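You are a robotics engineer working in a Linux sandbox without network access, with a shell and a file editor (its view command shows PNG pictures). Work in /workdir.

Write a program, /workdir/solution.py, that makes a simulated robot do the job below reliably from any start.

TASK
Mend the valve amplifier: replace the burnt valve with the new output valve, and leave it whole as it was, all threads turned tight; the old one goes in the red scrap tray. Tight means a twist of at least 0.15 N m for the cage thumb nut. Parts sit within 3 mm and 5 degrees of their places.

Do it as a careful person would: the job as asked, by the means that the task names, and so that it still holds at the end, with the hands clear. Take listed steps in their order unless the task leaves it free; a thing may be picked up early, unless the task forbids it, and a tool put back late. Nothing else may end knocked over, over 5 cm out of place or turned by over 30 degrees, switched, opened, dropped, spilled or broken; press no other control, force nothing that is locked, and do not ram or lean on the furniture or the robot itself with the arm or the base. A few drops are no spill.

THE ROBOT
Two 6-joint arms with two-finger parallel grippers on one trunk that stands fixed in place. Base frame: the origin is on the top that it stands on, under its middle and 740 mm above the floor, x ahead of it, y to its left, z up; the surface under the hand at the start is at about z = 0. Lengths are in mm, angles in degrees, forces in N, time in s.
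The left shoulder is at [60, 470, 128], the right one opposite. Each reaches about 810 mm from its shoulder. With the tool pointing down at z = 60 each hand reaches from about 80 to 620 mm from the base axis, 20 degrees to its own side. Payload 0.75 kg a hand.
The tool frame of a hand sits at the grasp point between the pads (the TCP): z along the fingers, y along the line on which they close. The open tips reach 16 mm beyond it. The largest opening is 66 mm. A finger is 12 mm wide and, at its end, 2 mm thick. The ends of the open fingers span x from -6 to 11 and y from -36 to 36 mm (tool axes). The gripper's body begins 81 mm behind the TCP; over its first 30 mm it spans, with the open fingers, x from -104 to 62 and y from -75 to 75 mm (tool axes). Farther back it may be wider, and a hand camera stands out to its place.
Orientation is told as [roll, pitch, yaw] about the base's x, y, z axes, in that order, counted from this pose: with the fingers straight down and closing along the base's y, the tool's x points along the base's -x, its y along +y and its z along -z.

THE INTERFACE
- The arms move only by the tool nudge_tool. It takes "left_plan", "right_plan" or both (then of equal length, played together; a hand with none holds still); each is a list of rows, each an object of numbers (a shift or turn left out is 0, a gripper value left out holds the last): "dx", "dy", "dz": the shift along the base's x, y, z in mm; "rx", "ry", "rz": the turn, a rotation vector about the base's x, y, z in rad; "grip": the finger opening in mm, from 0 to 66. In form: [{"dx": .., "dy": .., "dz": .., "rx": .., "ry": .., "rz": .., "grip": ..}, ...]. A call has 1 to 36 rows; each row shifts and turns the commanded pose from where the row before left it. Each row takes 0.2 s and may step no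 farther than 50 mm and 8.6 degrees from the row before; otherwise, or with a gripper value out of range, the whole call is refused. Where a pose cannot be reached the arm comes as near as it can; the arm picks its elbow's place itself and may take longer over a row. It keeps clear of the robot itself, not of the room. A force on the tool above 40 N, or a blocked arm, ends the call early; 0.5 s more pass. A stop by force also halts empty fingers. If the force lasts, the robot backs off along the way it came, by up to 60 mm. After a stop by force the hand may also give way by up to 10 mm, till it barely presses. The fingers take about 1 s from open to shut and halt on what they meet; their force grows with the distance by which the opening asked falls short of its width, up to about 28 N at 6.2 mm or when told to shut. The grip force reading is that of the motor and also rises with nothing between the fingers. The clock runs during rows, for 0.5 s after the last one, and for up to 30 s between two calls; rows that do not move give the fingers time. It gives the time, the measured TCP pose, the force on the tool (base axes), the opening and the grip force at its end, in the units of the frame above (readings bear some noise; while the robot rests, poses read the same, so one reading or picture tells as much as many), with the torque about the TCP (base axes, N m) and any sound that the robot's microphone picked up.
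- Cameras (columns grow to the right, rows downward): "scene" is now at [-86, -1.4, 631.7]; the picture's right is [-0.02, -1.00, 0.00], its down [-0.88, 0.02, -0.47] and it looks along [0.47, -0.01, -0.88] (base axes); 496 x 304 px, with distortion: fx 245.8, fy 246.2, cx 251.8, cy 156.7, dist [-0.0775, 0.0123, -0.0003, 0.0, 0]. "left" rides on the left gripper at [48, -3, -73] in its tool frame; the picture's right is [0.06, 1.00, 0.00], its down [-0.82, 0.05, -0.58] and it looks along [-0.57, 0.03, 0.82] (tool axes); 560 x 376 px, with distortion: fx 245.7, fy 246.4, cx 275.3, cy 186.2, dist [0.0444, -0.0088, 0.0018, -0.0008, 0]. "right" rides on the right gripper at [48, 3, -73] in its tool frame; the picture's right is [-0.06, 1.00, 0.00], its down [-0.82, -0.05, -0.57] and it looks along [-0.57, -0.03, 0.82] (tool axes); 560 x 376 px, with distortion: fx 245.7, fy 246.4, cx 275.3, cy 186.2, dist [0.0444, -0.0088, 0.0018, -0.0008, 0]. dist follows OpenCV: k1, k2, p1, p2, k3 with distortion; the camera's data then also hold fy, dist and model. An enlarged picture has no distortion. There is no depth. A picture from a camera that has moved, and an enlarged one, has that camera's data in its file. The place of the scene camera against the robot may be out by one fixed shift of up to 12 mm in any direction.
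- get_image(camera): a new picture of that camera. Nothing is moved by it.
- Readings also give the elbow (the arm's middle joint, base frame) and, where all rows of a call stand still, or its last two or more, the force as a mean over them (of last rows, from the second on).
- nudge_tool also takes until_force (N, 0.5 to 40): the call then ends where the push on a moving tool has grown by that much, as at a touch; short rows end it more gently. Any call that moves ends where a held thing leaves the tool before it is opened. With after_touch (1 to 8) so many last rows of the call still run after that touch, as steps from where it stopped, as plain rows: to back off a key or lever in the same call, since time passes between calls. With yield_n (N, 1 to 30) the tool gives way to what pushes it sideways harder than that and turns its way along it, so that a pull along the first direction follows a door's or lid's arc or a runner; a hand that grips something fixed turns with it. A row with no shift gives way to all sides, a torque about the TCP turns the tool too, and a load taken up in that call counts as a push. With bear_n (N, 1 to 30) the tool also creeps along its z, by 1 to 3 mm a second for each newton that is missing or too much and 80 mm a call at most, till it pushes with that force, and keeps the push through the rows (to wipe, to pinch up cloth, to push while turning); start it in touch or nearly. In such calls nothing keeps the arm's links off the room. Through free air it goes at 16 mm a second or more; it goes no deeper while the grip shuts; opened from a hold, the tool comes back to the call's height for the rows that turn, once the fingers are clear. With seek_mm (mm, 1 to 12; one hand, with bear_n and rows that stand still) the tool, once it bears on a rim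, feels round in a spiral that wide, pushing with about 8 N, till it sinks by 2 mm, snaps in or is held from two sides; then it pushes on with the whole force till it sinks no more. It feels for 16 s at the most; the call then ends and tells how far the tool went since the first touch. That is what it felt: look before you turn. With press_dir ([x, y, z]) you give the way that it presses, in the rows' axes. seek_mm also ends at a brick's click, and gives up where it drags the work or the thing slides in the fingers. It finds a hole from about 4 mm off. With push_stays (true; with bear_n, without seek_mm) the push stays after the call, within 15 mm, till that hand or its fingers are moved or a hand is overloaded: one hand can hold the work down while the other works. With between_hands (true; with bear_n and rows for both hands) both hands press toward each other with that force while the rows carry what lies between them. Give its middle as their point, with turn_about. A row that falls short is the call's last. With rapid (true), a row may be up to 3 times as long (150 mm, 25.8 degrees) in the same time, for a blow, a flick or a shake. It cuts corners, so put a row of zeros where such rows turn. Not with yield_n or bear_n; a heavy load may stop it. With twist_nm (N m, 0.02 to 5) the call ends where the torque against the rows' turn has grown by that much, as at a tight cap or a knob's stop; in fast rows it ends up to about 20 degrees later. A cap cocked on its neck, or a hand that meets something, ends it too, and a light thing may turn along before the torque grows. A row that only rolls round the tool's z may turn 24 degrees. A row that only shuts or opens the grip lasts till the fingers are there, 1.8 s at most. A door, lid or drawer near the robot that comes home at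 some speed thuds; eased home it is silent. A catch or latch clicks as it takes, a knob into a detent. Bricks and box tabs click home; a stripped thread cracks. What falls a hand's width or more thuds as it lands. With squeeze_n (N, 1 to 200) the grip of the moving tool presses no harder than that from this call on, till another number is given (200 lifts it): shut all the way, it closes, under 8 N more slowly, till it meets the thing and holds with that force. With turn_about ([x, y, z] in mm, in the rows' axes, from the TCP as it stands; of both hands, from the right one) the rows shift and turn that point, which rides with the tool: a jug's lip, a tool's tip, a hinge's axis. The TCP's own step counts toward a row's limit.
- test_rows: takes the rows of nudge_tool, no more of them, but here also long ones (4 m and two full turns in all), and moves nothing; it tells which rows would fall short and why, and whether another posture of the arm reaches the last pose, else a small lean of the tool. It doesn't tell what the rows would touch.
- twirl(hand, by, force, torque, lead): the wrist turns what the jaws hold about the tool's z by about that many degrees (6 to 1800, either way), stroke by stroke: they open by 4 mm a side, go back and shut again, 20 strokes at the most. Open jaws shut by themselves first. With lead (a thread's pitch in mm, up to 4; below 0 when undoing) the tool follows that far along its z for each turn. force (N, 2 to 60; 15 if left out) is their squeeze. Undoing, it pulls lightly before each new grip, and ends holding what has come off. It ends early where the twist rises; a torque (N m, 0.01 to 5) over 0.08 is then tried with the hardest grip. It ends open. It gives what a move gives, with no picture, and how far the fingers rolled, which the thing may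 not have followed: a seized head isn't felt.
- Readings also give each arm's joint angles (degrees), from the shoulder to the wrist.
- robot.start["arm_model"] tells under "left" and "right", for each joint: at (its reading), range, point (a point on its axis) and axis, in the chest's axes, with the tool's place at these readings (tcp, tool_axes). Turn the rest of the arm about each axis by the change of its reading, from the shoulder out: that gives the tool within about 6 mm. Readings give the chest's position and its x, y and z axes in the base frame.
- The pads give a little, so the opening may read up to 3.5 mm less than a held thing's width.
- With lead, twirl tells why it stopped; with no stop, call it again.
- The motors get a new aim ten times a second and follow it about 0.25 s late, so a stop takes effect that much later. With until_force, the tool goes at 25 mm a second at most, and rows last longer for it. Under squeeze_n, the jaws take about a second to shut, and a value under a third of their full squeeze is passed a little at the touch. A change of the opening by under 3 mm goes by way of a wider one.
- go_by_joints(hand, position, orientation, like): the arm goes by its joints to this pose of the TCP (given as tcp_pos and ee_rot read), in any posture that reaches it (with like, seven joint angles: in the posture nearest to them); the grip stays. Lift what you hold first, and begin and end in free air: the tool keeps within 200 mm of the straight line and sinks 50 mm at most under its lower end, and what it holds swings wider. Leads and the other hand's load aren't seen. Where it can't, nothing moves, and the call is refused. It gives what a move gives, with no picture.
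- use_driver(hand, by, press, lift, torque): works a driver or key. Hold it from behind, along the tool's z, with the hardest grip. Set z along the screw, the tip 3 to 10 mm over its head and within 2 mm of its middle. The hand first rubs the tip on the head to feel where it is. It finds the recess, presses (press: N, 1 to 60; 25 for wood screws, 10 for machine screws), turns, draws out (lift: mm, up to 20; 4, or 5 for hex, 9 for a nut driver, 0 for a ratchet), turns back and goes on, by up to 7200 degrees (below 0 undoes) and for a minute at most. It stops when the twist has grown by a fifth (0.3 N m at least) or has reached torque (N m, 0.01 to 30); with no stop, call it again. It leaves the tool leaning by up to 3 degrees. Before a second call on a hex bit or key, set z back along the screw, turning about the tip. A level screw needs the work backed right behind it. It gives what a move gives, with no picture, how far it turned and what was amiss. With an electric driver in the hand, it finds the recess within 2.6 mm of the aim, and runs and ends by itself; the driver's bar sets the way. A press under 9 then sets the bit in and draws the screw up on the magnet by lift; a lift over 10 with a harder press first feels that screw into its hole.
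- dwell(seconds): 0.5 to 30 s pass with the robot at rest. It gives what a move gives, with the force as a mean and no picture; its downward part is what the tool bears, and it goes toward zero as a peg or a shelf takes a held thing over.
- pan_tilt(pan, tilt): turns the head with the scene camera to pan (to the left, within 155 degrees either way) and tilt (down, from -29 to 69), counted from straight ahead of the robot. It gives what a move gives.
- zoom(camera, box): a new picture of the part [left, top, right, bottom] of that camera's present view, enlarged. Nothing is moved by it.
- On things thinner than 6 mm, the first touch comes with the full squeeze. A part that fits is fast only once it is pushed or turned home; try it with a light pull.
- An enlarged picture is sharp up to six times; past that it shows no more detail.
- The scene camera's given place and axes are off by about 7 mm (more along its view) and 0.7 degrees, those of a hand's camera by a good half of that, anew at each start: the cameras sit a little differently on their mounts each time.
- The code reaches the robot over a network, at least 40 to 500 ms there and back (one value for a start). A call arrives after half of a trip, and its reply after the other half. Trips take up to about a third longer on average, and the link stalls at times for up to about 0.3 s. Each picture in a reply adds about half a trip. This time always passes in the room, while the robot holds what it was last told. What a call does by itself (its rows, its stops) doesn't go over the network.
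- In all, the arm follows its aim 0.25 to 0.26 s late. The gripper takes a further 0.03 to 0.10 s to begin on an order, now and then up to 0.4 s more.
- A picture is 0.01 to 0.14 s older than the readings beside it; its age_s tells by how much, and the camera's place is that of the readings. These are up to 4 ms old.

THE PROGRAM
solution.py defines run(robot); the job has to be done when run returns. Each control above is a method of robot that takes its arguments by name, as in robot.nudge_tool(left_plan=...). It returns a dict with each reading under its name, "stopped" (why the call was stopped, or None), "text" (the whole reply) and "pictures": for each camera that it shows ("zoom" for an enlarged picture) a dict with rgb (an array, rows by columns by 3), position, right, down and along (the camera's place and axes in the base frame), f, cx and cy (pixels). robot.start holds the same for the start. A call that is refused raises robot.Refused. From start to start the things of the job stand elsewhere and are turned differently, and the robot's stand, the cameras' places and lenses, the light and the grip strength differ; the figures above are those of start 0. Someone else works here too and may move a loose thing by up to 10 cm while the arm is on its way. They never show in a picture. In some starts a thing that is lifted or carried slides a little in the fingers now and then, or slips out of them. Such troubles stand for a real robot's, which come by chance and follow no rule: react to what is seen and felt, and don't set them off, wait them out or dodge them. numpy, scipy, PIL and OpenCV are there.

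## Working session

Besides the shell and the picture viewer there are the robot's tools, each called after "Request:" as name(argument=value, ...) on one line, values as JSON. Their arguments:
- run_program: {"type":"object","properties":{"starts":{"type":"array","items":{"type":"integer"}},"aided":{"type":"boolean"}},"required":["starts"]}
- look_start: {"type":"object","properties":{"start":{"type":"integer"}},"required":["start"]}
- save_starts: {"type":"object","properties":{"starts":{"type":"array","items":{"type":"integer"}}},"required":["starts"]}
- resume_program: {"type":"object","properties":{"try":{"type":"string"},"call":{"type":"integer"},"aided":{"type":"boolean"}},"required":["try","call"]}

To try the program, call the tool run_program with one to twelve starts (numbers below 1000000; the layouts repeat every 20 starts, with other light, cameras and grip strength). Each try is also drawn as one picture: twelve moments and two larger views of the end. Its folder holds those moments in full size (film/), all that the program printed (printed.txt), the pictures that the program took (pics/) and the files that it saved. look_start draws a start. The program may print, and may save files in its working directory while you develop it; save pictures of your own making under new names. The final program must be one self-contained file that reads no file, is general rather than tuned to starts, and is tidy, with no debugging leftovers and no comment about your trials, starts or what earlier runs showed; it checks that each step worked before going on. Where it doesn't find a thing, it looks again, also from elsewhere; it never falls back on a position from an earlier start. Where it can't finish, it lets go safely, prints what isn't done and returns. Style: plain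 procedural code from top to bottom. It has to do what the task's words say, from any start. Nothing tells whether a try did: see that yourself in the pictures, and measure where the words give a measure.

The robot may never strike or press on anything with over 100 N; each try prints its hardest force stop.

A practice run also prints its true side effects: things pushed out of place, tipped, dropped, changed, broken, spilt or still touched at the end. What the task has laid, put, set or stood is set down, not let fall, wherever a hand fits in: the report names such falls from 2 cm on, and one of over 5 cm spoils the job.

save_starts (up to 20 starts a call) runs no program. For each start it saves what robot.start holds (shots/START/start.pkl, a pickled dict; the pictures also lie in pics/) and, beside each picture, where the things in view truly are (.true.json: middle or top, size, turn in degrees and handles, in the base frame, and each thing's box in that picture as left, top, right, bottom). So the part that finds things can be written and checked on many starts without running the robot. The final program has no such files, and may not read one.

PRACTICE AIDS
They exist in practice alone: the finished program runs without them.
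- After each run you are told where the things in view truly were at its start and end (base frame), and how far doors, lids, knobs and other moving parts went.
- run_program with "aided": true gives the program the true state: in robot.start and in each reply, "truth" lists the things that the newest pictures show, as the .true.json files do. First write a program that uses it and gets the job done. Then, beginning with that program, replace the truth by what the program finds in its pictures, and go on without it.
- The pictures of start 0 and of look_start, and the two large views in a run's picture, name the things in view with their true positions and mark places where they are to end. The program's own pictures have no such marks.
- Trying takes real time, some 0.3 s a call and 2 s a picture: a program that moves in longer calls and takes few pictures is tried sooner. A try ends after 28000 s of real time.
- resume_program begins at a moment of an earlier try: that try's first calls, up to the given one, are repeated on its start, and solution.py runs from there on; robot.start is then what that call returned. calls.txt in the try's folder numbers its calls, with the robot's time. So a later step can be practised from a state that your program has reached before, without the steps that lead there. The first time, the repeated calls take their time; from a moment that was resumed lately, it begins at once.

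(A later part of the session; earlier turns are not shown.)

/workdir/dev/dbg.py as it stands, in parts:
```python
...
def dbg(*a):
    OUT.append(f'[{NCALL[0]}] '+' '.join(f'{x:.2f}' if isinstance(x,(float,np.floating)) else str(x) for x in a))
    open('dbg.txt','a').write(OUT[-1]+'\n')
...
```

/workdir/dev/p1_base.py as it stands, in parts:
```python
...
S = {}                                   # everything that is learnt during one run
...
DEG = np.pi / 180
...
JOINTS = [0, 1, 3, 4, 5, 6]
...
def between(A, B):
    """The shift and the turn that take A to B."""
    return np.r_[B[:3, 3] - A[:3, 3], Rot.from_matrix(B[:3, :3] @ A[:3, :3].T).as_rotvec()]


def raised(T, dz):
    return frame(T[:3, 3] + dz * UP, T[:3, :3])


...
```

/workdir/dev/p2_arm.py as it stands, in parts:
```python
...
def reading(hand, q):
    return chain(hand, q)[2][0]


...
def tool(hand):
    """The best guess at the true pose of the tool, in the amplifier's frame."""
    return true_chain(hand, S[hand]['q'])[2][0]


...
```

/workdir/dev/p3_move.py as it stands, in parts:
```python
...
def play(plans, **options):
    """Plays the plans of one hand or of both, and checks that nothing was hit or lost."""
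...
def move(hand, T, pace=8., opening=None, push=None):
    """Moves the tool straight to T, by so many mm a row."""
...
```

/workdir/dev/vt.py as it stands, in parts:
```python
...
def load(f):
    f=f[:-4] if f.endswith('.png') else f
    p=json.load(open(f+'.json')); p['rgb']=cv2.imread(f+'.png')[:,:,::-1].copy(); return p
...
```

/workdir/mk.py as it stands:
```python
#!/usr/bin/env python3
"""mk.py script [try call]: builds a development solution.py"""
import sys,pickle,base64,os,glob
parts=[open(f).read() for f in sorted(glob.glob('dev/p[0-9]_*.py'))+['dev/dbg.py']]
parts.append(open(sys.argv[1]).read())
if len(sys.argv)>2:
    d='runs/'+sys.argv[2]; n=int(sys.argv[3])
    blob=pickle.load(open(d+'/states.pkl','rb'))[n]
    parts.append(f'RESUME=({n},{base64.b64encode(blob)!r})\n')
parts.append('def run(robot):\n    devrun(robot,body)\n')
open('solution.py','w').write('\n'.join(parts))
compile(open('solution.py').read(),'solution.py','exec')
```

View /workdir/start0/pics/000_scene.png

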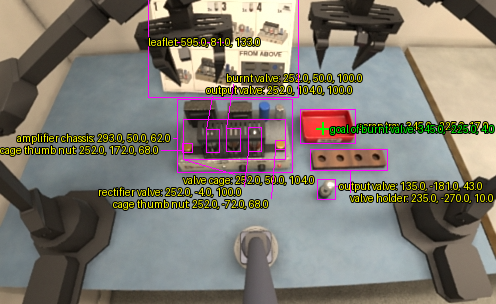

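```bash
cd /workdir; ls shots; python3 - <<'E'
import json,glob,numpy as np
for d in sorted(glob.glob('shots/*'),key=lambda s:int(s.split('/')[1])):
    t=json.load(open(glob.glob(d+'/pics/*scene*.true.json')[0]))['things']
    c=np.array([x for x in t if x['name']=='valve cage'][0]['centre'])*[1,1,0]
    print(d,c[:2],[(x['name'][:6],(np.array(x['centre'])-c).astype(int).tolist(),x['yaw'],x['tilt']) for x in t if x['name'] in('burnt valve','output valve','rectifier valve','scrap tray','valve holder')], len(t))
E
```

```text
0
1
10
11
12
13
14
15
16
17
18
19
2
3
4
5
6
7
8
9
shots/0 [252.  50.] [('output', [0, 54, 100], -90.0, 0), ('output', [-117, -231, 43], 143.0, 0), ('rectif', [0, -54, 100], -90.0, 0), ('burnt ', [0, 0, 100], -90.0, 0), ('scrap ', [93, -275, 17], -90.0, 0), ('valve ', [-17, -320, 10], 0.0, 0)] 12
shots/1 [252.  50.] [('output', [0, 54, 100], -90.0, 0), ('output', [-138, 61, 43], -36.0, 0), ('rectif', [0, -54, 100], -90.0, 0), ('burnt ', [0, 0, 100], -90.0, 0), ('scrap ', [93, -275, 17], -90.0, 0), ('valve ', [-17, -320, 10], 0.0, 0)] 12
shots/2 [202. 100.] [('output', [0, 54, 100], -90.0, 0), ('output', [-160, 38, 43], 111.0, 0), ('rectif', [0, -54, 100], -90.0, 0), ('burnt ', [0, 0, 100], -90.0, 0), ('valve ', [-17, -320, 10], 0.0, 0), ('scrap ', [93, -275, 17], -90.0, 0)] 12
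shots/3 [252.  50.] [('output', [0, 54, 100], -90.0, 0), ('output', [-138, -42, 43], 144.0, 0), ('rectif', [0, -54, 100], -90.0, 0), ('burnt ', [0, 0, 100], -90.0, 0), ('scrap ', [93, -275, 17], -90.0, 0), ('valve ', [-17, -320, 10], 0.0, 0)] 12
shots/4 [202. 100.] [('output', [0, 54, 100], -90.0, 0), ('output', [-142, -7, 43], -83.0, 0), ('rectif', [0, -54, 100], -90.0, 0), ('burnt ', [0, 0, 100], -90.0, 0), ('valve ', [-17, -320, 10], 0.0, 0), ('scrap ', [93, -275, 17], -90.0, 0)] 12
shots/5 [252.  50.] [('output', [0, 54, 100], -90.0, 0), ('output', [-160, -163, 43], 174.0, 0), ('rectif', [0, -54, 100], -90.0, 0), ('burnt ', [0, 0, 100], -90.0, 0), ('scrap ', [93, -275, 17], -90.0, 0), ('valve ', [-17, -320, 10], 0.0, 0)] 12
shots/6 [252.  50.] [('output', [0, 54, 100], -90.0, 0), ('output', [-150, -266, 43], -77.0, 0), ('rectif', [0, -54, 100], -90.0, 0), ('burnt ', [0, 0, 100], -90.0, 0), ('scrap ', [93, -275, 17], -90.0, 0), ('valve ', [-17, -320, 10], 0.0, 0)] 12
shots/7 [152.   0.] [('output', [0, 54, 100], -90.0, 0), ('output', [-111, -135, 43], 90.0, 0), ('rectif', [0, -54, 100], -90.0, 0), ('burnt ', [0, 0, 100], -90.0, 0), ('scrap ', [93, -275, 17], -90.0, 0), ('valve ', [-17, -320, 10], 0.0, 0)] 12
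shots/8 [202.  50.] [('output', [0, 54, 100], -90.0, 0), ('output', [-197, -233, 43], 43.0, 0), ('rectif', [0, -54, 100], -90.0, 0), ('burnt ', [0, 0, 100], -90.0, 0), ('scrap ', [93, -275, 17], -90.0, 0), ('valve ', [-17, -320, 10], 0.0, 0)] 12
shots/9 [152.  50.] [('output', [0, 54, 100], -90.0, 0), ('output', [-111, 65, 43], 72.0, 0), ('rectif', [0, -54, 100], -90.0, 0), ('burnt ', [0, 0, 100], -90.0, 0), ('scrap ', [93, -275, 17], -90.0, 0), ('valve ', [-17, -320, 10], 0.0, 0)] 12
shots/10 [252.  50.] [('output', [0, 54, 100], -90.0, 0), ('output', [-143, 79, 43], 42.0, 0), ('rectif', [0, -54, 100], -90.0, 0), ('burnt ', [0, 0, 100], -90.0, 0), ('scrap ', [93, -275, 17], -90.0, 0), ('valve ', [-17, -320, 10], 0.0, 0)] 12
shots/11 [252.  50.] [('output', [0, 54, 100], -90.0, 0), ('output', [-142, -61, 43], -134.0, 0), ('rectif', [0, -54, 100], -90.0, 0), ('burnt ', [0, 0, 100], -90.0, 0), ('scrap ', [93, -275, 17], -90.0, 0), ('valve ', [-17, -320, 10], 0.0, 0)] 12
shots/12 [252.  50.] [('output', [0, 54, 100], -90.0, 0), ('output', [-147, -240, 43], 177.0, 0), ('rectif', [0, -54, 100], -90.0, 0), ('burnt ', [0, 0, 100], -90.0, 0), ('scrap ', [93, -275, 17], -90.0, 0), ('valve ', [-17, -320, 10], 0.0, 0)] 12
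shots/13 [252. 100.] [('output', [0, 54, 100], -90.0, 0), ('output', [-136, -214, 43], 74.0, 0), ('rectif', [0, -54, 100], -90.0, 0), ('burnt ', [0, 0, 100], -90.0, 0), ('scrap ', [93, -275, 17], -90.0, 0), ('valve ', [-17, -320, 10], 0.0, 0)] 12
shots/14 [252.  50.] [('output', [0, 54, 100], -90.0, 0), ('output', [-209, -138, 43], 140.0, 0), ('rectif', [0, -54, 100], -90.0, 0), ('burnt ', [0, 0, 100], -90.0, 0), ('scrap ', [93, -275, 17], -90.0, 0), ('valve ', [-17, -320, 10], 0.0, 0)] 12
shots/15 [152. 100.] [('output', [0, 54, 100], -90.0, 0), ('output', [-89, -10, 43], -73.0, 0), ('rectif', [0, -54, 100], -90.0, 0), ('burnt ', [0, 0, 100], -90.0, 0), ('valve ', [-17, -320, 10], 0.0, 0), ('scrap ', [93, -275, 17], -90.0, 0)] 12
shots/16 [202. 100.] [('output', [0, 54, 100], -90.0, 0), ('output', [-117, -27, 43], 170.0, 0), ('rectif', [0, -54, 100], -90.0, 0), ('burnt ', [0, 0, 100], -90.0, 0), ('valve ', [-17, -320, 10], 0.0, 0), ('scrap ', [93, -275, 17], -90.0, 0)] 12
shots/17 [252.  50.] [('output', [0, 54, 100], -90.0, 0), ('output', [-113, -210, 43], 107.0, 0), ('rectif', [0, -54, 100], -90.0, 0), ('burnt ', [0, 0, 100], -90.0, 0), ('scrap ', [93, -275, 17], -90.0, 0), ('valve ', [-17, -320, 10], 0.0, 0)] 12
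shots/18 [252. 100.] [('output', [0, 54, 100], -90.0, 0), ('output', [-146, -161, 15], -172.0, 92), ('rectif', [0, -54, 100], -90.0, 0), ('burnt ', [0, 0, 100], -90.0, 0), ('valve ', [-109, -324, 10], 10.0, 0), ('scrap ', [93, -275, 17], -90.0, 0)] 12
shots/19 [152.  50.] [('output', [0, 54, 100], -90.0, 0), ('output', [-124, -166, 43], 137.0, 0), ('rectif', [0, -54, 100], -90.0, 0), ('burnt ', [0, 0, 100], -90.0, 0), ('scrap ', [93, -275, 17], -90.0, 0), ('valve ', [-17, -320, 10], 0.0, 0)] 12
```

```bash
cd /workdir; tail -5 runs/018_start0/calls.txt | cut -c1-200; head -5 runs/018_start0/calls.txt | cut -c1-200; python3 -c "
import pickle
s=pickle.load(open('runs/018_start0/states.pkl','rb')); print(max(s)); S=pickle.loads(s[max(s)]); print(S['at'], S['lost'])"; ls runs/018_start0/film runs/018_start0/*.png; cat dev/e11.py dev/e12.py
```

```text
200 469.7 s nudge_tool
201 470.9 s nudge_tool
202 473.5 s nudge_tool
203 481.8 s nudge_tool
204 483.8 s nudge_tool
1 1.2 s dwell
2 2.6 s pan_tilt
3 5.0 s go_by_joints
4 6.1 s nudge_tool
5 8.3 s go_by_joints
204
{'tray': array([[ 9.99985411e-01,  2.21217699e-04,  5.39719594e-03,
         9.23253866e+01],
       [-2.28420143e-04,  9.99999084e-01,  1.33389882e-03,
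        -2.76380436e+02],
       [-5.39689591e-03, -1.33511218e-03,  9.99984545e-01,
        -1.04988585e+00],
       [ 0.00000000e+00,  0.00000000e+00,  0.00000000e+00,
         1.00000000e+00]]), 'left nut': array([[ 9.99992652e-01, -3.36640748e-03, -1.83403817e-03,
        -3.11470035e+01],
       [ 3.37434074e-03,  9.99984890e-01,  4.33978650e-03,
         2.10825702e+02],
       [ 1.81940096e-03, -4.34594328e-03,  9.99988901e-01,
        -5.95252980e-01],
       [ 0.00000000e+00,  0.00000000e+00,  0.00000000e+00,
         1.00000000e+00]]), 'right nut': array([[ 9.99996788e-01, -2.35252314e-03,  9.43564881e-04,
        -6.91349530e+01],
       [ 2.35119743e-03,  9.99996251e-01,  1.40366271e-03,
        -1.83218443e+02],
       [-9.46863492e-04, -1.40143969e-03,  9.99998570e-01,
         2.77532902e+00],
       [ 0.00000000e+00,  0.00000000e+00,  0.00000000e+00,
         1.00000000e+00]]), 'cage': array([[ 9.99993653e-01,  2.11756322e-03, -2.86537443e-03,
         6.46606719e+01],
       [-2.11764050e-03,  9.99997758e-01, -2.39363855e-05,
         3.30964225e+02],
       [ 2.86531732e-03,  3.00040665e-05,  9.99995895e-01,
        -2.46683746e-01],
       [ 0.00000000e+00,  0.00000000e+00,  0.00000000e+00,
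         1.00000000e+00]]), 'burnt valve': array([[-9.99937780e-01,  9.93714290e-03,  5.06852013e-03,
         9.18836316e+01],
       [-1.08397719e-02, -7.58305289e-01, -6.51809472e-01,
        -2.58118879e+02],
       [-2.63363824e-03, -6.51823858e-01,  7.58365824e-01,
        -2.87916763e+01],
       [ 0.00000000e+00,  0.00000000e+00,  0.00000000e+00,
         1.00000000e+00]]), 'new valve': array([[ 1.,  0.,  0.,  0.],
       [ 0.,  1.,  0.,  0.],
       [ 0.,  0.,  1., 57.],
       [ 0.,  0.,  0.,  1.]])} set()
runs/018_start0/film.png

runs/018_start0/film:
00_0s.png
01_14s.png
02_37s.png
03_67s.png
04_101s.png
05_134s.png
06_169s.png
07_228s.png
08_278s.png
09_348s.png
10_402s.png
11_484s.png
def go(h,T,grip=None,bear=True):
    move(h,T,grip=grip)
    if bear: take_bearing(h,[look(h)])
    show(h)
def sv(h,tag): show(h,tag); dbg('      ',tr('burnt valve'))
def body():
    h='left'
    go(h,upright([0,120,230],-90),44); G=upright([0,0,165],-90); go(h,raised(G,25)); settle(h,G); take_bearing(h,[look(h)]); show(h); zoom_at(h,[0,0,110],110)
    play(h,rows([0,0,-42],8)+rest(1)); take_bearing(h,[look(h)]); show(h)
    play(h,rest(1,0)); sv(h,'shut'); zoom_at(h,[0,0,105],130)
    for dz in (8,4,4,4,4,4,15):
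        play(h,rows([0,0,dz],4)); sv(h,'lift')
    S['valves_in']={-54,54}
    take_bearing(h,[look(h)]); zoom_at(h,[0,0,90],90); scene_zoom([0,0,80])
    for off,yaw in (((0,0),0),((2,0),0),((0,0),12)):
        G=upright([off[0],off[1],150],-90+yaw); settle(h,G,tries=2); sv(h,f'--- over {off} {yaw}')
        play(h,rows([0,0,-10],5)); sv(h,'down')
        for i in range(8):
            play(h,rows([0,0,-4],4)); sv(h,'down')
            if S['now'][h+'_force'][2]>28: break
        scene_zoom([0,0,80])
        move(h,upright([0,0,165],-90),6); sv(h,'up')
    go(h,upright([-10,100,240],-90)); scene_zoom([0,0,70])
    go('right',upright([0,-60,190],90)); zoom_at('right',[0,0,65],46)
def body():
    rng=np.random.default_rng(1); REC=[]
    aim={}; Q0={h:S[h]['q'] for h in SIDE}
    for h,s in SIDE.items():
        P=[230,190*s,230]; q=solve(h,upright(P,0),S[h]['q'],chain)
        like=np.insert(q/DEG,2,0).tolist()
        r=call('go_by_joints',hand=h,position=P,orientation=[0,0,0],like=like); aim[h]=q
        REC.append((h,'gbj',q,S[h]['q']))
    def goto(qs,n,tail,tag):
        plans={}
        for h in SIDE:
            path=chain(h,aim[h]+np.linspace(0,1,n+1)[:,None]*(qs[h]-aim[h]))[2]
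            plans[h+'_plan']=[row(between(a,b)) for a,b in zip(path,path[1:])]+[row(np.zeros(6))]*tail; aim[h]=qs[h]
        r=call('nudge_tool',**plans)
        for h in SIDE: REC.append((h,tag,aim[h],S[h]['q'],r[h+'_force'],r[h+'_ft_torque'],r['time']))
    v=make_view(call('get_image',camera='scene')['pictures']['scene'])
    nv=[t for t in truth('output valve') if t['centre'][2]<60][0]
    scene_zoom(nv['centre']); scene_zoom(truth('valve holder')[0]['centre'],50)
    for P,yaw in (([230,190,230],-90),([230,130,215],90),([250,330,120],0)):
        qs={h:solve(h,upright([P[0],P[1]*s+(0 if P[1]>300 else 30),P[2]],yaw*s*(1 if P[1]!=130 else .01)),aim[h],chain) for h,s in SIDE.items()}
        goto(qs,16,1,'far')
        for i in range(30):
            size=[0.3,0.6,1.2,2.0,3.0][i%5]
            goto({h:qs[h]+rng.uniform(-1,1,6)*size*DEG*[.6,1,1,1,1,1] for h in SIDE},[1,2,4][i%3],i%2,f'r{size}')
            if i==15: goto(dict(aim),1,8,'rest')
    pickle.dump((REC,{h:S[h]['model'] for h in SIDE}),open('rec.pkl','wb'))
```

```bash
cd /workdir; cat > /tmp/a.py <<'E'
exec(open('dev/off.py').read())
ST=pickle.load(open('runs/018_start0/states.pkl','rb')); LOG=pickle.load(open('runs/018_start0/log.pkl','rb'))
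h='right'
prev=None
for n in range(163,200):
    S.update(pickle.loads(ST[n])); H=S[h]
    name,a,r=LOG[n-1]
    cur=(H['aim'].copy(),H['q'].copy(),H['sag'].copy())
    if prev is not None and name=='nudge_tool':
        print(n,len(a[h+'_plan']),'daim',(cur[0]-prev[0])/DEG,'dq',(cur[1]-prev[1])/DEG,'aim-q',(cur[0]-cur[1])/DEG,'sag',cur[2]/DEG)
    else: print(n,name, 'dq',(cur[1]-prev[1])/DEG if prev else 0)
    prev=cur
print(H['q']/DEG)
E
python3 /tmp/a.py
```

```text
163 nudge_tool dq 0
164 12 daim [ -6.95  12.4  -23.27   3.56   7.08  49.76] dq [ -6.94  12.66 -23.71   3.58   7.23  49.93] aim-q [-0.32 -0.7  -0.57  0.19 -0.28  0.45] sag [ 0.05  0.    0.27  0.02 -0.21  0.16]
165 get_image dq [ 0.07 -0.09  0.21 -0.04 -0.19  0.11]
166 3 daim [-0.2  -0.03  3.36  0.29 -2.6  -0.81] dq [-0.28 -0.07  2.99  0.34 -2.73 -0.41] aim-q [-0.3  -0.58 -0.41  0.18  0.04 -0.05] sag [-0.01  0.05  0.07  0.05  0.01  0.21]
167 2 daim [-0.06  0.05 -1.04  0.03  0.41  0.65] dq [-0.04  0.05 -0.34  0.01  0.42  0.36] aim-q [-0.32 -0.58 -1.1   0.2   0.04  0.24] sag [-0.04  0.07  0.08  0.07 -0.03  0.05]
168 2 daim [-0.03  0.02  0.54  0.02 -0.23 -0.76] dq [-0.09  0.05  0.01  0.26 -0.07 -0.31] aim-q [-0.26 -0.61 -0.57 -0.04 -0.13 -0.21] sag [-0.02  0.06  0.08 -0.07 -0.02  0.07]
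169 2 daim [ 0.54 -0.73 -0.13 -0.33  0.15  0.62] dq [-0.02 -0.08 -0.04 -0.43  0.37  0.01] aim-q [ 0.3  -1.26 -0.66  0.06 -0.34  0.4 ] sag [ 0.02  0.1   0.1   0.06 -0.23  0.09]
170 2 daim [ 0.03  0.75  0.45  0.33 -0.35 -0.  ] dq [ 0.05  0.12 -0.04  0.38 -0.46  0.03] aim-q [ 0.28 -0.63 -0.16  0.01 -0.24  0.37] sag [ 0.02  0.06  0.15 -0.04 -0.17  0.09]
171 2 daim [-0.22 -0.93  0.05 -0.3   0.26 -0.3 ] dq [ 0.01 -0.06  0.77 -0.42 -0.24  0.01] aim-q [ 0.05 -1.5  -0.89  0.13  0.26  0.06] sag [ 0.01  0.06 -0.15  0.11  0.04  0.08]
172 get_image dq [-0.02 -0.04  0.07 -0.02 -0.05 -0.01]
173 2 daim [-0.44  0.93 -1.21  0.55  0.3  -0.43] dq [ 0.    0.07 -1.17  0.18  0.75  0.01] aim-q [-0.37 -0.6  -1.    0.52 -0.14 -0.38] sag [-0.06  0.06  0.05  0.29 -0.12 -0.01]
174 2 daim [-0.08 -0.51  1.04  0.18 -0.36 -0.09] dq [-0.07 -0.09  0.22  0.51 -0.24 -0.2 ] aim-q [-0.38 -1.02 -0.18  0.19 -0.26 -0.27] sag [-0.1   0.11  0.12  0.16 -0.14  0.01]
175 2 daim [-0.04  0.56  0.07 -0.33 -0.01  0.62] dq [-0.12  0.02  0.55 -0.05 -0.48  0.06] aim-q [-0.3  -0.48 -0.66 -0.09  0.21  0.3 ] sag [-0.06  0.15 -0.15  0.07  0.14  0.  ]
176 2 daim [ 0.56  0.04 -1.1  -0.1   0.46 -0.45] dq [-0.02  0.24 -0.84 -0.29  0.8  -0.08] aim-q [ 0.28 -0.68 -0.92  0.11 -0.13 -0.08] sag [-0.01  0.05  0.1   0.14 -0.07  0.04]
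177 2 daim [ 0.05 -1.    1.08  0.28 -0.4   0.48] dq [ 0.01  0.04  0.44  0.04 -0.35  0.09] aim-q [ 0.32 -1.72 -0.28  0.34 -0.18  0.31] sag [ 0.03 -0.07  0.08  0.19 -0.07  0.03]
178 2 daim [ 0.04 -0.13 -0.86  0.05  0.11 -0.59] dq [ 0.02 -0.07 -0.01  0.34 -0.21  0.  ] aim-q [ 0.34 -1.78 -1.13  0.05  0.15 -0.28] sag [ 0.06 -0.16  0.06  0.04  0.06  0.01]
179 get_image dq [ 0.   -0.06  0.11 -0.01 -0.09  0.01]
180 2 daim [-0.15 -0.13  0.06 -0.28  0.14 -0.08] dq [ 0.01 -0.03 -0.13  0.06  0.12 -0.09] aim-q [ 0.17 -1.82 -1.05 -0.27  0.26 -0.28] sag [ 0.06 -0.22  0.11 -0.1   0.13  0.01]
181 2 daim [-0.11 -0.05  0.88 -0.14  0.07  0.42] dq [-0.01 -0.02  0.1  -0.35  0.53 -0.19] aim-q [ 0.07 -1.85 -0.26 -0.06 -0.19  0.33] sag [ 0.06 -0.26  0.09 -0.02 -0.12  0.14]
182 2 daim [ 0.08 -0.04 -0.85  0.27 -0.44  0.31] dq [ 0.01 -0.11 -0.01  0.19 -0.66  0.41] aim-q [ 0.14 -1.78 -1.1   0.03  0.03  0.23] sag [ 0.06 -0.23  0.08 -0.06  0.04  0.02]
183 2 daim [-0.06  0.93  0.19 -0.24  0.35 -0.72] dq [ 0.01 -0.   -0.04 -0.09  0.11 -0.38] aim-q [ 0.07 -0.85 -0.87 -0.12  0.27 -0.1 ] sag [ 0.06 -0.21  0.1  -0.05  0.12  0.12]
184 2 daim [-0.1   0.03  0.63  0.2   0.09  0.71] dq [-0.    0.1  -0.2   0.03  0.98  0.19] aim-q [-0.02 -0.93 -0.04  0.05 -0.63  0.41] sag [ 0.05 -0.24  0.23 -0.05 -0.18  0.12]
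185 2 daim [ 0.   -0.93  0.15 -0.08 -0.49 -0.44] dq [-0.04 -0.09  0.2  -0.03 -0.78 -0.03] aim-q [ 0.01 -1.77 -0.09  0.   -0.34  0.  ] sag [ 0.07 -0.22  0.25 -0.03 -0.21  0.13]
186 3 daim [ 0.21  0.48  0.64  0.09 -0.63 -0.02] dq [ 0.02 -0.09  0.51  0.05 -0.51 -0.1 ] aim-q [ 0.21 -1.21  0.05  0.04 -0.47  0.08] sag [ 0.07 -0.22  0.25 -0.03 -0.21  0.13]
187 3 daim [-0.09  0.4   0.31 -0.08 -0.29  0.35] dq [-0.01 -0.01  0.39 -0.09 -0.41 -0.01] aim-q [ 0.13 -0.79 -0.03  0.05 -0.35  0.44] sag [ 0.07 -0.22  0.25 -0.03 -0.21  0.13]
188 2 daim [ 0.08 -0.01  0.3   0.12 -0.29  0.03] dq [ 0.04  0.08  0.39 -0.04 -0.38  0.03] aim-q [ 0.17 -0.88 -0.12  0.22 -0.26  0.44] sag [ 0.07 -0.22  0.25 -0.03 -0.21  0.13]
189 2 daim [-0.35 -0.45  0.3   0.   -0.29 -0.41] dq [-0.01  0.03  0.23  0.14 -0.09  0.07] aim-q [-0.16 -1.36 -0.06  0.08 -0.47 -0.04] sag [ 0.07 -0.22  0.25 -0.03 -0.21  0.13]
190 2 daim [ 0.1  -0.46  0.29 -0.11 -0.29 -0.23] dq [-0.01 -0.06  0.63 -0.09 -0.62 -0.02] aim-q [-0.05 -1.76 -0.4   0.07 -0.14 -0.24] sag [ 0.07 -0.22  0.25 -0.03 -0.21  0.13]
191 2 daim [ 0.11  0.8  -0.27  0.11 -0.29 -0.02] dq [-0.02  0.01 -0.02  0.17 -0.02 -0.33] aim-q [ 0.09 -0.97 -0.64  0.01 -0.4   0.07] sag [ 0.07 -0.22  0.25 -0.03 -0.21  0.13]
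192 2 daim [ 0.16 -0.11  0.85 -0.2  -0.29  0.58] dq [ 0.   -0.06  0.53  0.   -0.47 -0.01] aim-q [ 0.25 -1.02 -0.32 -0.18 -0.22  0.66] sag [ 0.07 -0.22  0.25 -0.03 -0.21  0.13]
193 2 daim [-0.02  0.21  0.28  0.   -0.28 -0.02] dq [ 0.05  0.02  0.05 -0.17 -0.03  0.36] aim-q [ 0.18 -0.83 -0.09 -0.01 -0.48  0.28] sag [ 0.07 -0.22  0.25 -0.03 -0.21  0.13]
194 2 daim [-0.4   0.    0.28  0.2  -0.28 -0.62] dq [-0.03  0.09  0.74  0.14 -0.88 -0.07] aim-q [-0.19 -0.92 -0.55  0.05  0.13 -0.27] sag [ 0.07 -0.22  0.25 -0.03 -0.21  0.13]
195 2 daim [ 0.23 -0.87 -0.56 -0.2  -0.08 -0.02] dq [-0.02 -0.05 -0.34  0.02  0.41 -0.2 ] aim-q [ 0.06 -1.74 -0.77 -0.17 -0.36 -0.09] sag [ 0.07 -0.22  0.25 -0.03 -0.21  0.13]
196 get_image dq [ 0.04 -0.03  0.05 -0.09 -0.02  0.05]
197 2 daim [-0.2   1.6   1.6  -0.04 -0.28  0.32] dq [ 0.01  0.08  0.7   0.   -0.6  -0.03] aim-q [-0.19 -0.2   0.08 -0.12 -0.02  0.2 ] sag [ 0.07 -0.22  0.25 -0.03 -0.21  0.13]
198 2 daim [-0.03 -0.08 -0.35 -0.24  0.39  0.25] dq [-0.01 -0.06  0.1   0.04 -0.13 -0.02] aim-q [-0.21 -0.21 -0.36 -0.4   0.5   0.48] sag [ 0.07 -0.22  0.25 -0.03 -0.21  0.13]
199 2 daim [ 0.05  1.26  0.33 -0.29  0.13  0.  ] dq [ 0.02  0.09 -0.16 -0.04  0.16  0.02] aim-q [-0.17  0.96  0.12 -0.65  0.47  0.45] sag [ 0.07 -0.22  0.25 -0.03 -0.21  0.13]
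[ 68.07  36.69  54.79   1.99  82.62 156.1 ]
```

```bash
cd /workdir; cat > /tmp/a.py <<'E'
exec(open('dev/off.py').read())
ST=pickle.load(open('runs/018_start0/states.pkl','rb')); LOG=pickle.load(open('runs/018_start0/log.pkl','rb'))
h='right'
for n in range(165,196):
    S.update(pickle.loads(ST[n])); H=S[h]
    name,a,r=LOG[n-1]
    if name=='nudge_tool':
        rows=np.array([[x.get(k,0) for k in ('dx','dy','dz','rx','ry','rz')] for x in a[h+'_plan']]).sum(0)*[1,1,1,57.3,57.3,57.3]
        cmd=reading(h,H['aim']); now=reading(h,H['q'])
        print(n,r['time'],'row',rows,'q',np.array(r[h+'_joint angles'])[JOINTS],'now-cmd',between(cmd,now)*[1,1,1,57.3,57.3,57.3],r[h+'_force'])
E
python3 /tmp/a.py; cat dev/f2.py
```

```text
166 425.3 row [  0.38  -1.42 -17.5   -0.58   0.43   0.55] q [ 68.3  36.7  51.2   1.7  85.8 156.4] now-cmd [-2.49 -0.08 -7.85 -0.95  0.19  0.24] [-0.2, 1.0, 1.4]
167 426.7 row [ 1.11  1.54  5.24  0.55 -0.1  -0.69] q [ 68.3  36.8  50.8   1.7  86.2 156.8] now-cmd [ -3.4   -2.02 -11.79  -1.6    0.4    0.55] [-4.6, -10.4, -3.5]
168 428.1 row [-0.09 -0.91 -3.18 -0.32  0.04  0.72] q [ 68.2  36.8  50.9   1.9  86.1 156.5] now-cmd [-3.21 -0.91 -9.1  -1.19  0.55  0.06] [-2.4, -5.2, -0.9]
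169 429.6 row [-3.98  0.97  7.59  0.54 -0.48 -0.09] q [ 68.2  36.8  50.7   1.4  86.6 156.5] now-cmd [  1.87  -3.58 -15.9   -2.13   0.73   0.1 ] [-2.0, -8.0, -3.8]
170 431.0 row [-1.27  0.72 -9.59 -0.67  0.62  0.04] q [ 68.2  36.8  51.    1.8  85.9 156.6] now-cmd [ 2.13 -2.01 -7.01 -0.96  0.33  0.09] [1.6, 2.4, 2.4]
171 432.4 row [ 2.35 -2.56  8.53  0.46 -0.55  0.07] q [ 68.2  36.7  51.6   1.5  85.8 156.6] now-cmd [  0.38  -1.54 -19.24  -2.02   0.66  -0.01] [5.8, 11.6, 2.2]
173 434.7 row [ 3.36  2.18 -2.05  0.19  0.45  0.03] q [ 68.2  36.8  50.5   1.6  86.5 156.6] now-cmd [ -2.9   -2.49 -11.58  -1.81   0.22  -0.03] [-4.7, -12.2, -3.3]
174 436.0 row [-0.73 -2.12 -0.83 -0.09  0.22  0.01] q [ 68.2  36.8  50.6   2.1  86.4 156.5] now-cmd [ -3.17   0.14 -10.95  -1.42   0.4    0.11] [0.7, 5.9, 2.5]
175 437.3 row [ 1.4  -0.48 -5.79 -0.69  0.02 -0.67] q [ 68.   36.8  51.2   2.1  85.8 156.4] now-cmd [-3.37  0.01 -8.26 -0.83  0.39  0.59] [1.5, 4.6, 2.1]
176 438.6 row [-3.98  3.54  5.64  0.51 -0.38  1.02] q [ 68.   37.   50.4   1.8  86.6 156.4] now-cmd [  1.71  -3.93 -11.8   -1.64   0.55  -0.36] [-1.9, -5.7, -1.7]
177 439.9 row [-2.24 -1.8   3.68  0.41  0.2  -0.43] q [ 68.   37.   51.    1.9  86.1 156.5] now-cmd [  3.65  -2.23 -18.18  -2.16   0.45  -0.02] [5.7, 10.6, 2.6]
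178 441.2 row [ 0.25  2.19  6.09  0.82 -0.36  0.64] q [ 68.   36.9  50.9   2.2  86.  156.5] now-cmd [  2.4   -3.22 -23.47  -2.59   1.02  -0.63] [4.2, 8.4, 0.8]
180 443.5 row [ 1.95 -1.59  0.73 -0.18 -0.24 -0.09] q [ 68.   36.9  50.9   2.2  86.  156.3] now-cmd [  0.14  -1.55 -23.2   -2.3    1.26  -0.44] [2.2, 7.6, -1.0]
181 445.0 row [ 0.34 -3.3  -4.59 -0.88  0.27 -0.53] q [ 68.   36.8  51.    1.8  86.5 156.2] now-cmd [  0.2   -0.75 -19.21  -2.12   0.88   0.27] [5.6, 13.1, 2.5]
182 446.3 row [-0.1   4.4   5.54  1.35 -0.2  -0.22] q [ 68.   36.8  50.8   2.   86.  156.6] now-cmd [  0.49  -2.75 -23.35  -2.66   1.     0.09] [2.3, 6.9, -1.1]
183 447.7 row [  0.87  -1.62 -10.19  -1.47   0.22   0.64] q [ 68.1  36.8  50.8   1.9  86.1 156.3] now-cmd [ -0.28  -1.44 -12.96  -1.3    0.67  -0.18] [1.2, 3.3, 0.4]
184 449.0 row [-0.61 -2.15 -3.82 -0.6   0.55 -0.78] q [ 68.1  36.8  50.7   2.   86.9 156.4] now-cmd [-0.77 -1.78 -9.34 -1.51  0.5   0.45] [-2.8, -5.5, -2.2]
185 450.3 row [ 0.52  0.54  8.27  1.14 -0.61  0.42] q [ 68.   36.8  50.8   1.9  86.3 156.4] now-cmd [ -0.09  -0.62 -17.61  -2.05   0.82  -0.  ] [4.2, 10.2, 2.6]
186 451.8 row [-2.01  1.26 -7.94 -0.42  0.26  0.22] q [ 68.1  36.7  51.2   1.9  85.8 156.3] now-cmd [  1.61  -1.69 -11.48  -1.53   0.56  -0.11] [1.3, 2.4, 0.7]
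187 453.4 row [ 1.1  -0.19 -5.44 -0.4   0.13 -0.45] q [ 68.1  36.7  51.6   1.9  85.4 156.3] now-cmd [ 0.91 -1.49 -7.94 -1.12  0.33  0.32] [1.4, 3.4, 2.0]
188 454.7 row [-1.13  0.46 -1.48  0.04  0.11  0.05] q [ 68.1  36.7  52.1   1.9  84.9 156.3] now-cmd [ 1.85 -1.86 -9.25 -1.26  0.22  0.27] [2.4, 3.9, 2.3]
189 456.0 row [ 3.03 -1.33  2.77  0.41 -0.22  0.05] q [ 68.1  36.7  52.4   2.   84.8 156.3] now-cmd [ -1.68  -0.83 -13.53  -1.77   0.63   0.14] [1.6, 6.2, 1.1]
190 457.3 row [-0.62  0.06  2.84  0.38 -0.3   0.32] q [ 68.1  36.7  53.    1.9  84.2 156.3] now-cmd [ -0.66  -1.09 -19.17  -2.15   0.83  -0.19] [4.4, 10.5, 2.5]
191 458.6 row [-0.55  2.59 -5.97 -0.18  0.19  0.13] q [ 68.1  36.7  53.    2.   84.2 156.1] now-cmd [ -0.41  -3.39 -13.1   -1.87   0.73  -0.01] [-1.8, -3.2, -0.1]
192 459.8 row [-1.5  -1.43 -3.66 -0.48  0.07 -0.42] q [ 68.1  36.7  53.4   2.   83.8 156.1] now-cmd [  0.99  -2.16 -11.64  -1.39   0.67   0.42] [2.0, 5.5, 3.3]
193 461.2 row [ 0.22  0.01 -3.51 -0.19  0.08 -0.01] q [ 68.1  36.7  53.5   1.9  83.7 156.4] now-cmd [ 0.87 -2.27 -8.63 -1.29  0.5   0.11] [0.2, -0.6, 0.7]
194 462.5 row [ 2.91 -1.1  -1.47  0.06  0.11  0.21] q [ 68.1  36.7  54.4   2.   82.8 156.3] now-cmd [ -2.04  -0.67 -11.85  -1.26   0.49  -0.08] [1.5, 4.9, 2.1]
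195 463.8 row [-0.74  2.31 11.62  1.33 -0.75  0.25] q [ 68.1  36.7  53.9   2.   83.2 156.1] now-cmd [ -1.31  -3.18 -21.17  -2.59   1.24  -0.13] [-1.7, -3.4, -3.4]
def body():
    h='left'; P=[230,190,200]
    q=posture(h,upright(P,-90)); call('go_by_joints',hand=h,position=P,orientation=[0,0,-90],like=np.insert(q/DEG,2,0).tolist()); S[h]['aim']=q
    def rep(tag,rows,n=6,**o):
        out=[]
        for i in range(n):
            r=call('nudge_tool',left_plan=rows(i),**o); out.append(np.r_[(S[h]['q']-q)/DEG,np.array(r['left_tcp_pos'])-P])
        out=np.array(out); dbg(tag,'sd',out.std(0),'mean',out.mean(0))
    z={'dx':0.}
    rep('zero',lambda i:[z]); rep('zero4',lambda i:[z]*4)
    rep('tiny',lambda i:[{'dz':0.02*(-1)**i}],10); rep('tiny+0',lambda i:[{'dz':0.02*(-1)**i},z,z],10)
    rep('1mm back',lambda i:[{'dz':1.},{'dz':-1.}],10); rep('10mm back',lambda i:[{'dz':10.},z,{'dz':-10.},z],10)
    rep('10mm back slow',lambda i:[{'dz':10.},z]+[{'dz':-2.}]*5+[z]*3,10)
    rep('zero',lambda i:[z])
    out=[]
    for i in range(5): call('dwell',seconds=1); out.append((S[h]['q']-q)/DEG)
    dbg('dwell',np.array(out))
```

```bash
cd /workdir; cat > dev/f3.py <<'E'
def body():
    h='right'; move(h,raised(tool(h),15)); a0=S[h]['aim'].copy(); q0=S[h]['q'].copy()
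    for j,step in ((4,.12),(2,.2),(1,.2),(3,.12)):
        for k in [1,2,3,4,5,6,7,8,7,6,5,4,3,2,1,0,-1,-2,-3,-4,-3,-2,-1,0]:
            a=a0+np.eye(6)[j]*k*step*DEG
            play({h:[(a,None)]})
            dbg(j,f'{k*step:5.2f}',(S[h]['q']-q0)/DEG)
E
./mk.py dev/f3.py 018_start0 165
```

```text
(no output)
```

Request:
resume_program(try="018_start0", call=165)

```text
start 0: the program ran to its end; ended at 534 s after 97 calls; force stops 0; side effects: va out is still touched; picture: runs/020_start0/film.png
truly, at the start (base frame, mm): valve cage middle [252.0, 50.0, 104.0], turned -90.0 degrees; output valve middle [252.0, 104.0, 100.0], turned -90.0 degrees; output valve middle [135.0, -181.0, 43.0], turned 143.0 degrees; rectifier valve middle [252.0, -4.0, 100.0], turned -90.0 degrees; cage thumb nut middle [252.0, 172.0, 68.0], turned -90.0 degrees; cage thumb nut middle [252.0, -72.0, 68.0], turned -90.0 degrees; burnt valve middle [252.0, 50.0, 100.0], turned -90.0 degrees; red scrap tray top [345.0, -225.0, 4.0], turned -90.0 degrees; amplifier chassis middle [293.0, 50.0, 62.0], turned -90.0 degrees; scrap tray middle [345.0, -225.0, 17.0], turned -90.0 degrees; valve holder middle [235.0, -270.0, 10.0], turned 0.0 degrees; leaflet middle [595.0, 81.0, 133.0], turned -95.0 degrees
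truly, at the end (base frame, mm): valve cage middle [316.0, 381.0, 48.0], turned -90.0 degrees; output valve middle [252.0, 104.0, 100.0], turned -90.0 degrees; output valve middle [250.0, 52.0, 147.0], turned -89.0 degrees; rectifier valve middle [252.0, -4.0, 100.0], turned -90.0 degrees; cage thumb nut middle [221.0, 260.0, 10.0], turned -94.0 degrees; cage thumb nut middle [183.0, -132.0, 10.0], turned 7.0 degrees; burnt valve middle [343.0, -233.0, 19.0], turned -168.0 degrees; red scrap tray top [345.0, -225.0, 4.0], turned -90.0 degrees; amplifier chassis middle [293.0, 50.0, 62.0], turned -90.0 degrees; scrap tray middle [345.0, -225.0, 17.0], turned -90.0 degrees; leaflet middle [595.0, 81.0, 133.0], turned -95.0 degrees; valve holder middle [235.0, -270.0, 10.0], turned 0.0 degrees
```

```bash
cd /workdir; cat runs/020_start0/dbg.txt
```

```text
[167] 4  0.12 [-0.01  0.22 -0.49  0.    0.27 -0.  ]
[168] 4  0.24 [-0.01  0.22 -0.46  0.    0.24 -0.  ]
[169] 4  0.36 [ 0.    0.17 -0.2   0.04 -0.06  0.01]
[170] 4  0.48 [ 0.    0.11 -0.08 -0.09  0.15  0.09]
[171] 4  0.60 [ 0.    0.11 -0.05 -0.09  0.13  0.09]
[172] 4  0.72 [ 0.06  0.19  0.06 -0.17  0.12  0.14]
[173] 4  0.84 [ 0.02  0.2   0.06 -0.07  0.15  0.1 ]
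[174] 4  0.96 [ 0.05  0.27 -0.4  -0.22  1.13  0.12]
[175] 4  0.84 [ 0.09  0.14 -0.16 -0.27  0.88  0.15]
[176] 4  0.72 [ 0.04  0.2  -0.25 -0.16  0.42  0.03]
[177] 4  0.60 [ 0.06  0.22 -0.26 -0.16  0.41  0.04]
[178] 4  0.48 [ 0.06  0.21 -0.23 -0.16  0.39  0.04]
[179] 4  0.36 [ 0.07  0.19 -0.3  -0.15  0.7   0.06]
[180] 4  0.24 [ 0.04  0.14 -0.26 -0.02 -0.1   0.05]
[181] 4  0.12 [ 0.07  0.15 -0.25 -0.06 -0.03  0.07]
[182] 4  0.00 [ 0.06  0.29 -0.55 -0.04  0.36  0.06]
[183] 4 -0.12 [ 0.05  0.21 -0.43 -0.01  0.22  0.05]
[184] 4 -0.24 [ 0.05  0.25 -0.55  0.09 -0.2   0.07]
[185] 4 -0.36 [ 0.06  0.27 -0.58  0.09 -0.2   0.08]
[186] 4 -0.48 [ 0.05  0.23 -0.58  0.1  -0.15  0.07]
[187] 4 -0.36 [ 0.05  0.26 -0.64  0.09 -0.13  0.07]
[188] 4 -0.24 [ 0.1   0.29 -0.66  0.04 -0.27  0.12]
[189] 4 -0.12 [ 0.06  0.36 -0.76 -0.04 -0.05  0.08]
[190] 4  0.00 [ 0.06  0.36 -0.73 -0.04 -0.07  0.08]
[191] 2  0.20 [ 0.08  0.31 -0.44 -0.12 -0.14  0.08]
[192] 2  0.40 [ 0.05  0.31  0.13 -0.1  -0.48  0.04]
[193] 2  0.60 [ 0.09  0.2   0.36 -0.22 -0.32  0.06]
[194] 2  0.80 [ 0.08  0.22  0.42 -0.22 -0.4   0.06]
[195] 2  1.00 [0.05 0.28 0.56 0.02 0.36 0.12]
[196] 2  1.20 [ 0.09  0.33  0.44 -0.05  0.08  0.16]
[197] 2  1.40 [ 0.11  0.3   0.53 -0.15 -0.02  0.17]
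[198] 2  1.60 [ 0.11  0.33  1.03 -0.17 -0.23  0.15]
[199] 2  1.40 [ 0.1   0.33  1.04 -0.11 -0.11  0.14]
[200] 2  1.20 [ 0.1   0.32  0.89 -0.19  0.23  0.14]
[201] 2  1.00 [ 0.1   0.34  0.84 -0.02  0.12  0.15]
[202] 2  0.80 [0.1  0.35 0.18 0.01 0.45 0.07]
[203] 2  0.60 [ 0.08  0.26  0.34  0.11 -0.12  0.06]
[204] 2  0.40 [ 0.12  0.42 -0.43  0.07  0.59  0.11]
[205] 2  0.20 [ 0.12  0.28  0.2  -0.14 -0.42  0.1 ]
[206] 2  0.00 [ 0.09  0.52 -0.39 -0.07  0.28  0.08]
[207] 2 -0.20 [ 0.11  0.44 -0.8  -0.05  0.45  0.12]
[208] 2 -0.40 [ 0.11  0.42 -0.81 -0.21  0.08  0.12]
[209] 2 -0.60 [ 0.08  0.42 -0.8  -0.04 -0.08  0.1 ]
[210] 2 -0.80 [ 0.09  0.48 -1.03 -0.08  0.2   0.1 ]
[211] 2 -0.60 [ 0.09  0.4  -0.92 -0.09 -0.06  0.11]
[212] 2 -0.40 [ 0.09  0.4  -0.92 -0.09 -0.06  0.11]
[213] 2 -0.20 [ 0.11  0.43 -0.36 -0.08 -0.43  0.11]
[214] 2  0.00 [ 0.12  0.45 -0.41 -0.14  0.    0.11]
[215] 1  0.20 [ 0.11  0.41 -0.22 -0.07 -0.33  0.1 ]
[216] 1  0.40 [ 0.13  0.48 -0.31 -0.22  0.07  0.11]
[217] 1  0.60 [ 0.13  0.5  -0.32 -0.2  -0.26  0.12]
[218] 1  0.80 [ 0.09  0.41 -0.12  0.03 -0.38  0.09]
[219] 1  1.00 [ 0.15  0.94 -0.34 -0.25 -0.05  0.12]
[220] 1  1.20 [ 0.12  1.35 -0.53 -0.08  0.35  0.18]
[221] 1  1.40 [ 0.13  1.47 -0.54 -0.08  0.23  0.19]
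[222] 1  1.60 [ 0.12  1.65 -0.45 -0.15  0.15  0.17]
[223] 1  1.40 [ 0.12  1.65 -0.45 -0.15  0.15  0.17]
[224] 1  1.20 [ 0.11  1.75 -0.83 -0.14  0.65  0.16]
[225] 1  1.00 [ 0.11  1.74 -0.79 -0.06  0.43  0.16]
[226] 1  0.80 [ 0.11  1.67 -0.74 -0.22  0.07  0.17]
[227] 1  0.60 [ 0.09  1.72 -0.83 -0.07  0.27  0.14]
[228] 1  0.40 [ 0.13  1.61 -0.64 -0.12  0.28  0.18]
[229] 1  0.20 [ 0.13  1.65 -0.48 -0.17 -0.05  0.17]
[230] 1  0.00 [ 0.13  1.64 -0.59 -0.15  0.29  0.17]
[231] 1 -0.20 [ 0.14  1.26 -0.46 -0.15  0.02  0.2 ]
[232] 1 -0.40 [ 0.1   1.08 -0.44 -0.16 -0.05  0.17]
[233] 1 -0.60 [ 0.1   0.95 -0.49 -0.11  0.04  0.07]
[234] 1 -0.80 [ 0.12  0.49 -0.43 -0.16 -0.23  0.12]
[235] 1 -0.60 [ 0.11  0.43 -0.3   0.04  0.    0.11]
[236] 1 -0.40 [ 0.11  0.31 -0.14 -0.03 -0.39  0.11]
[237] 1 -0.20 [ 0.11  0.51 -0.58  0.    0.29  0.1 ]
[238] 1  0.00 [ 0.1   0.44 -0.46  0.04  0.15  0.1 ]
[239] 3  0.12 [ 0.09  0.49 -0.57  0.04  0.21  0.09]
[240] 3  0.24 [ 0.12  0.44 -0.49 -0.05  0.13  0.12]
[241] 3  0.36 [ 0.13  0.48 -0.54 -0.05  0.16  0.13]
[242] 3  0.48 [ 0.13  0.51 -0.63 -0.05  0.2   0.13]
[243] 3  0.60 [ 0.13  0.38 -0.37  0.56 -0.1   0.15]
[244] 3  0.72 [ 0.13  0.43 -0.45  0.56 -0.07  0.15]
[245] 3  0.84 [ 0.12  0.35 -0.3   0.6  -0.23  0.14]
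[246] 3  0.96 [ 0.13  0.45 -0.48  0.56 -0.06  0.15]
[247] 3  0.84 [ 0.14  0.43 -0.43  0.56 -0.1   0.16]
[248] 3  0.72 [ 0.14  0.43 -0.43  0.56 -0.1   0.16]
[249] 3  0.60 [ 0.15  0.42 -0.4   0.56 -0.11  0.17]
[250] 3  0.48 [ 0.15  0.45 -0.46  0.56 -0.08  0.18]
[251] 3  0.36 [ 0.13  0.4  -0.32  0.25 -0.2   0.14]
[252] 3  0.24 [ 0.14  0.34 -0.22  0.21 -0.14  0.14]
[253] 3  0.12 [ 0.14  0.38 -0.3   0.21 -0.1   0.15]
[254] 3  0.00 [ 0.11  0.37 -0.28 -0.07 -0.22  0.11]
[255] 3 -0.12 [ 0.12  0.45 -0.43 -0.11 -0.06  0.12]
[256] 3 -0.24 [ 0.14  0.41 -0.24 -0.16 -0.34  0.13]
[257] 3 -0.36 [ 0.14  0.41 -0.24 -0.16 -0.34  0.13]
[258] 3 -0.48 [ 0.14  0.38 -0.19 -0.48 -0.39  0.12]
[259] 3 -0.36 [ 0.14  0.35 -0.13 -0.48 -0.41  0.12]
[260] 3 -0.24 [ 0.14  0.35 -0.11 -0.48 -0.44  0.12]
[261] 3 -0.12 [ 0.13  0.32 -0.05 -0.48 -0.46  0.11]
[262] 3  0.00 [ 0.16  0.43 -0.46 -0.13  0.3   0.15]
```

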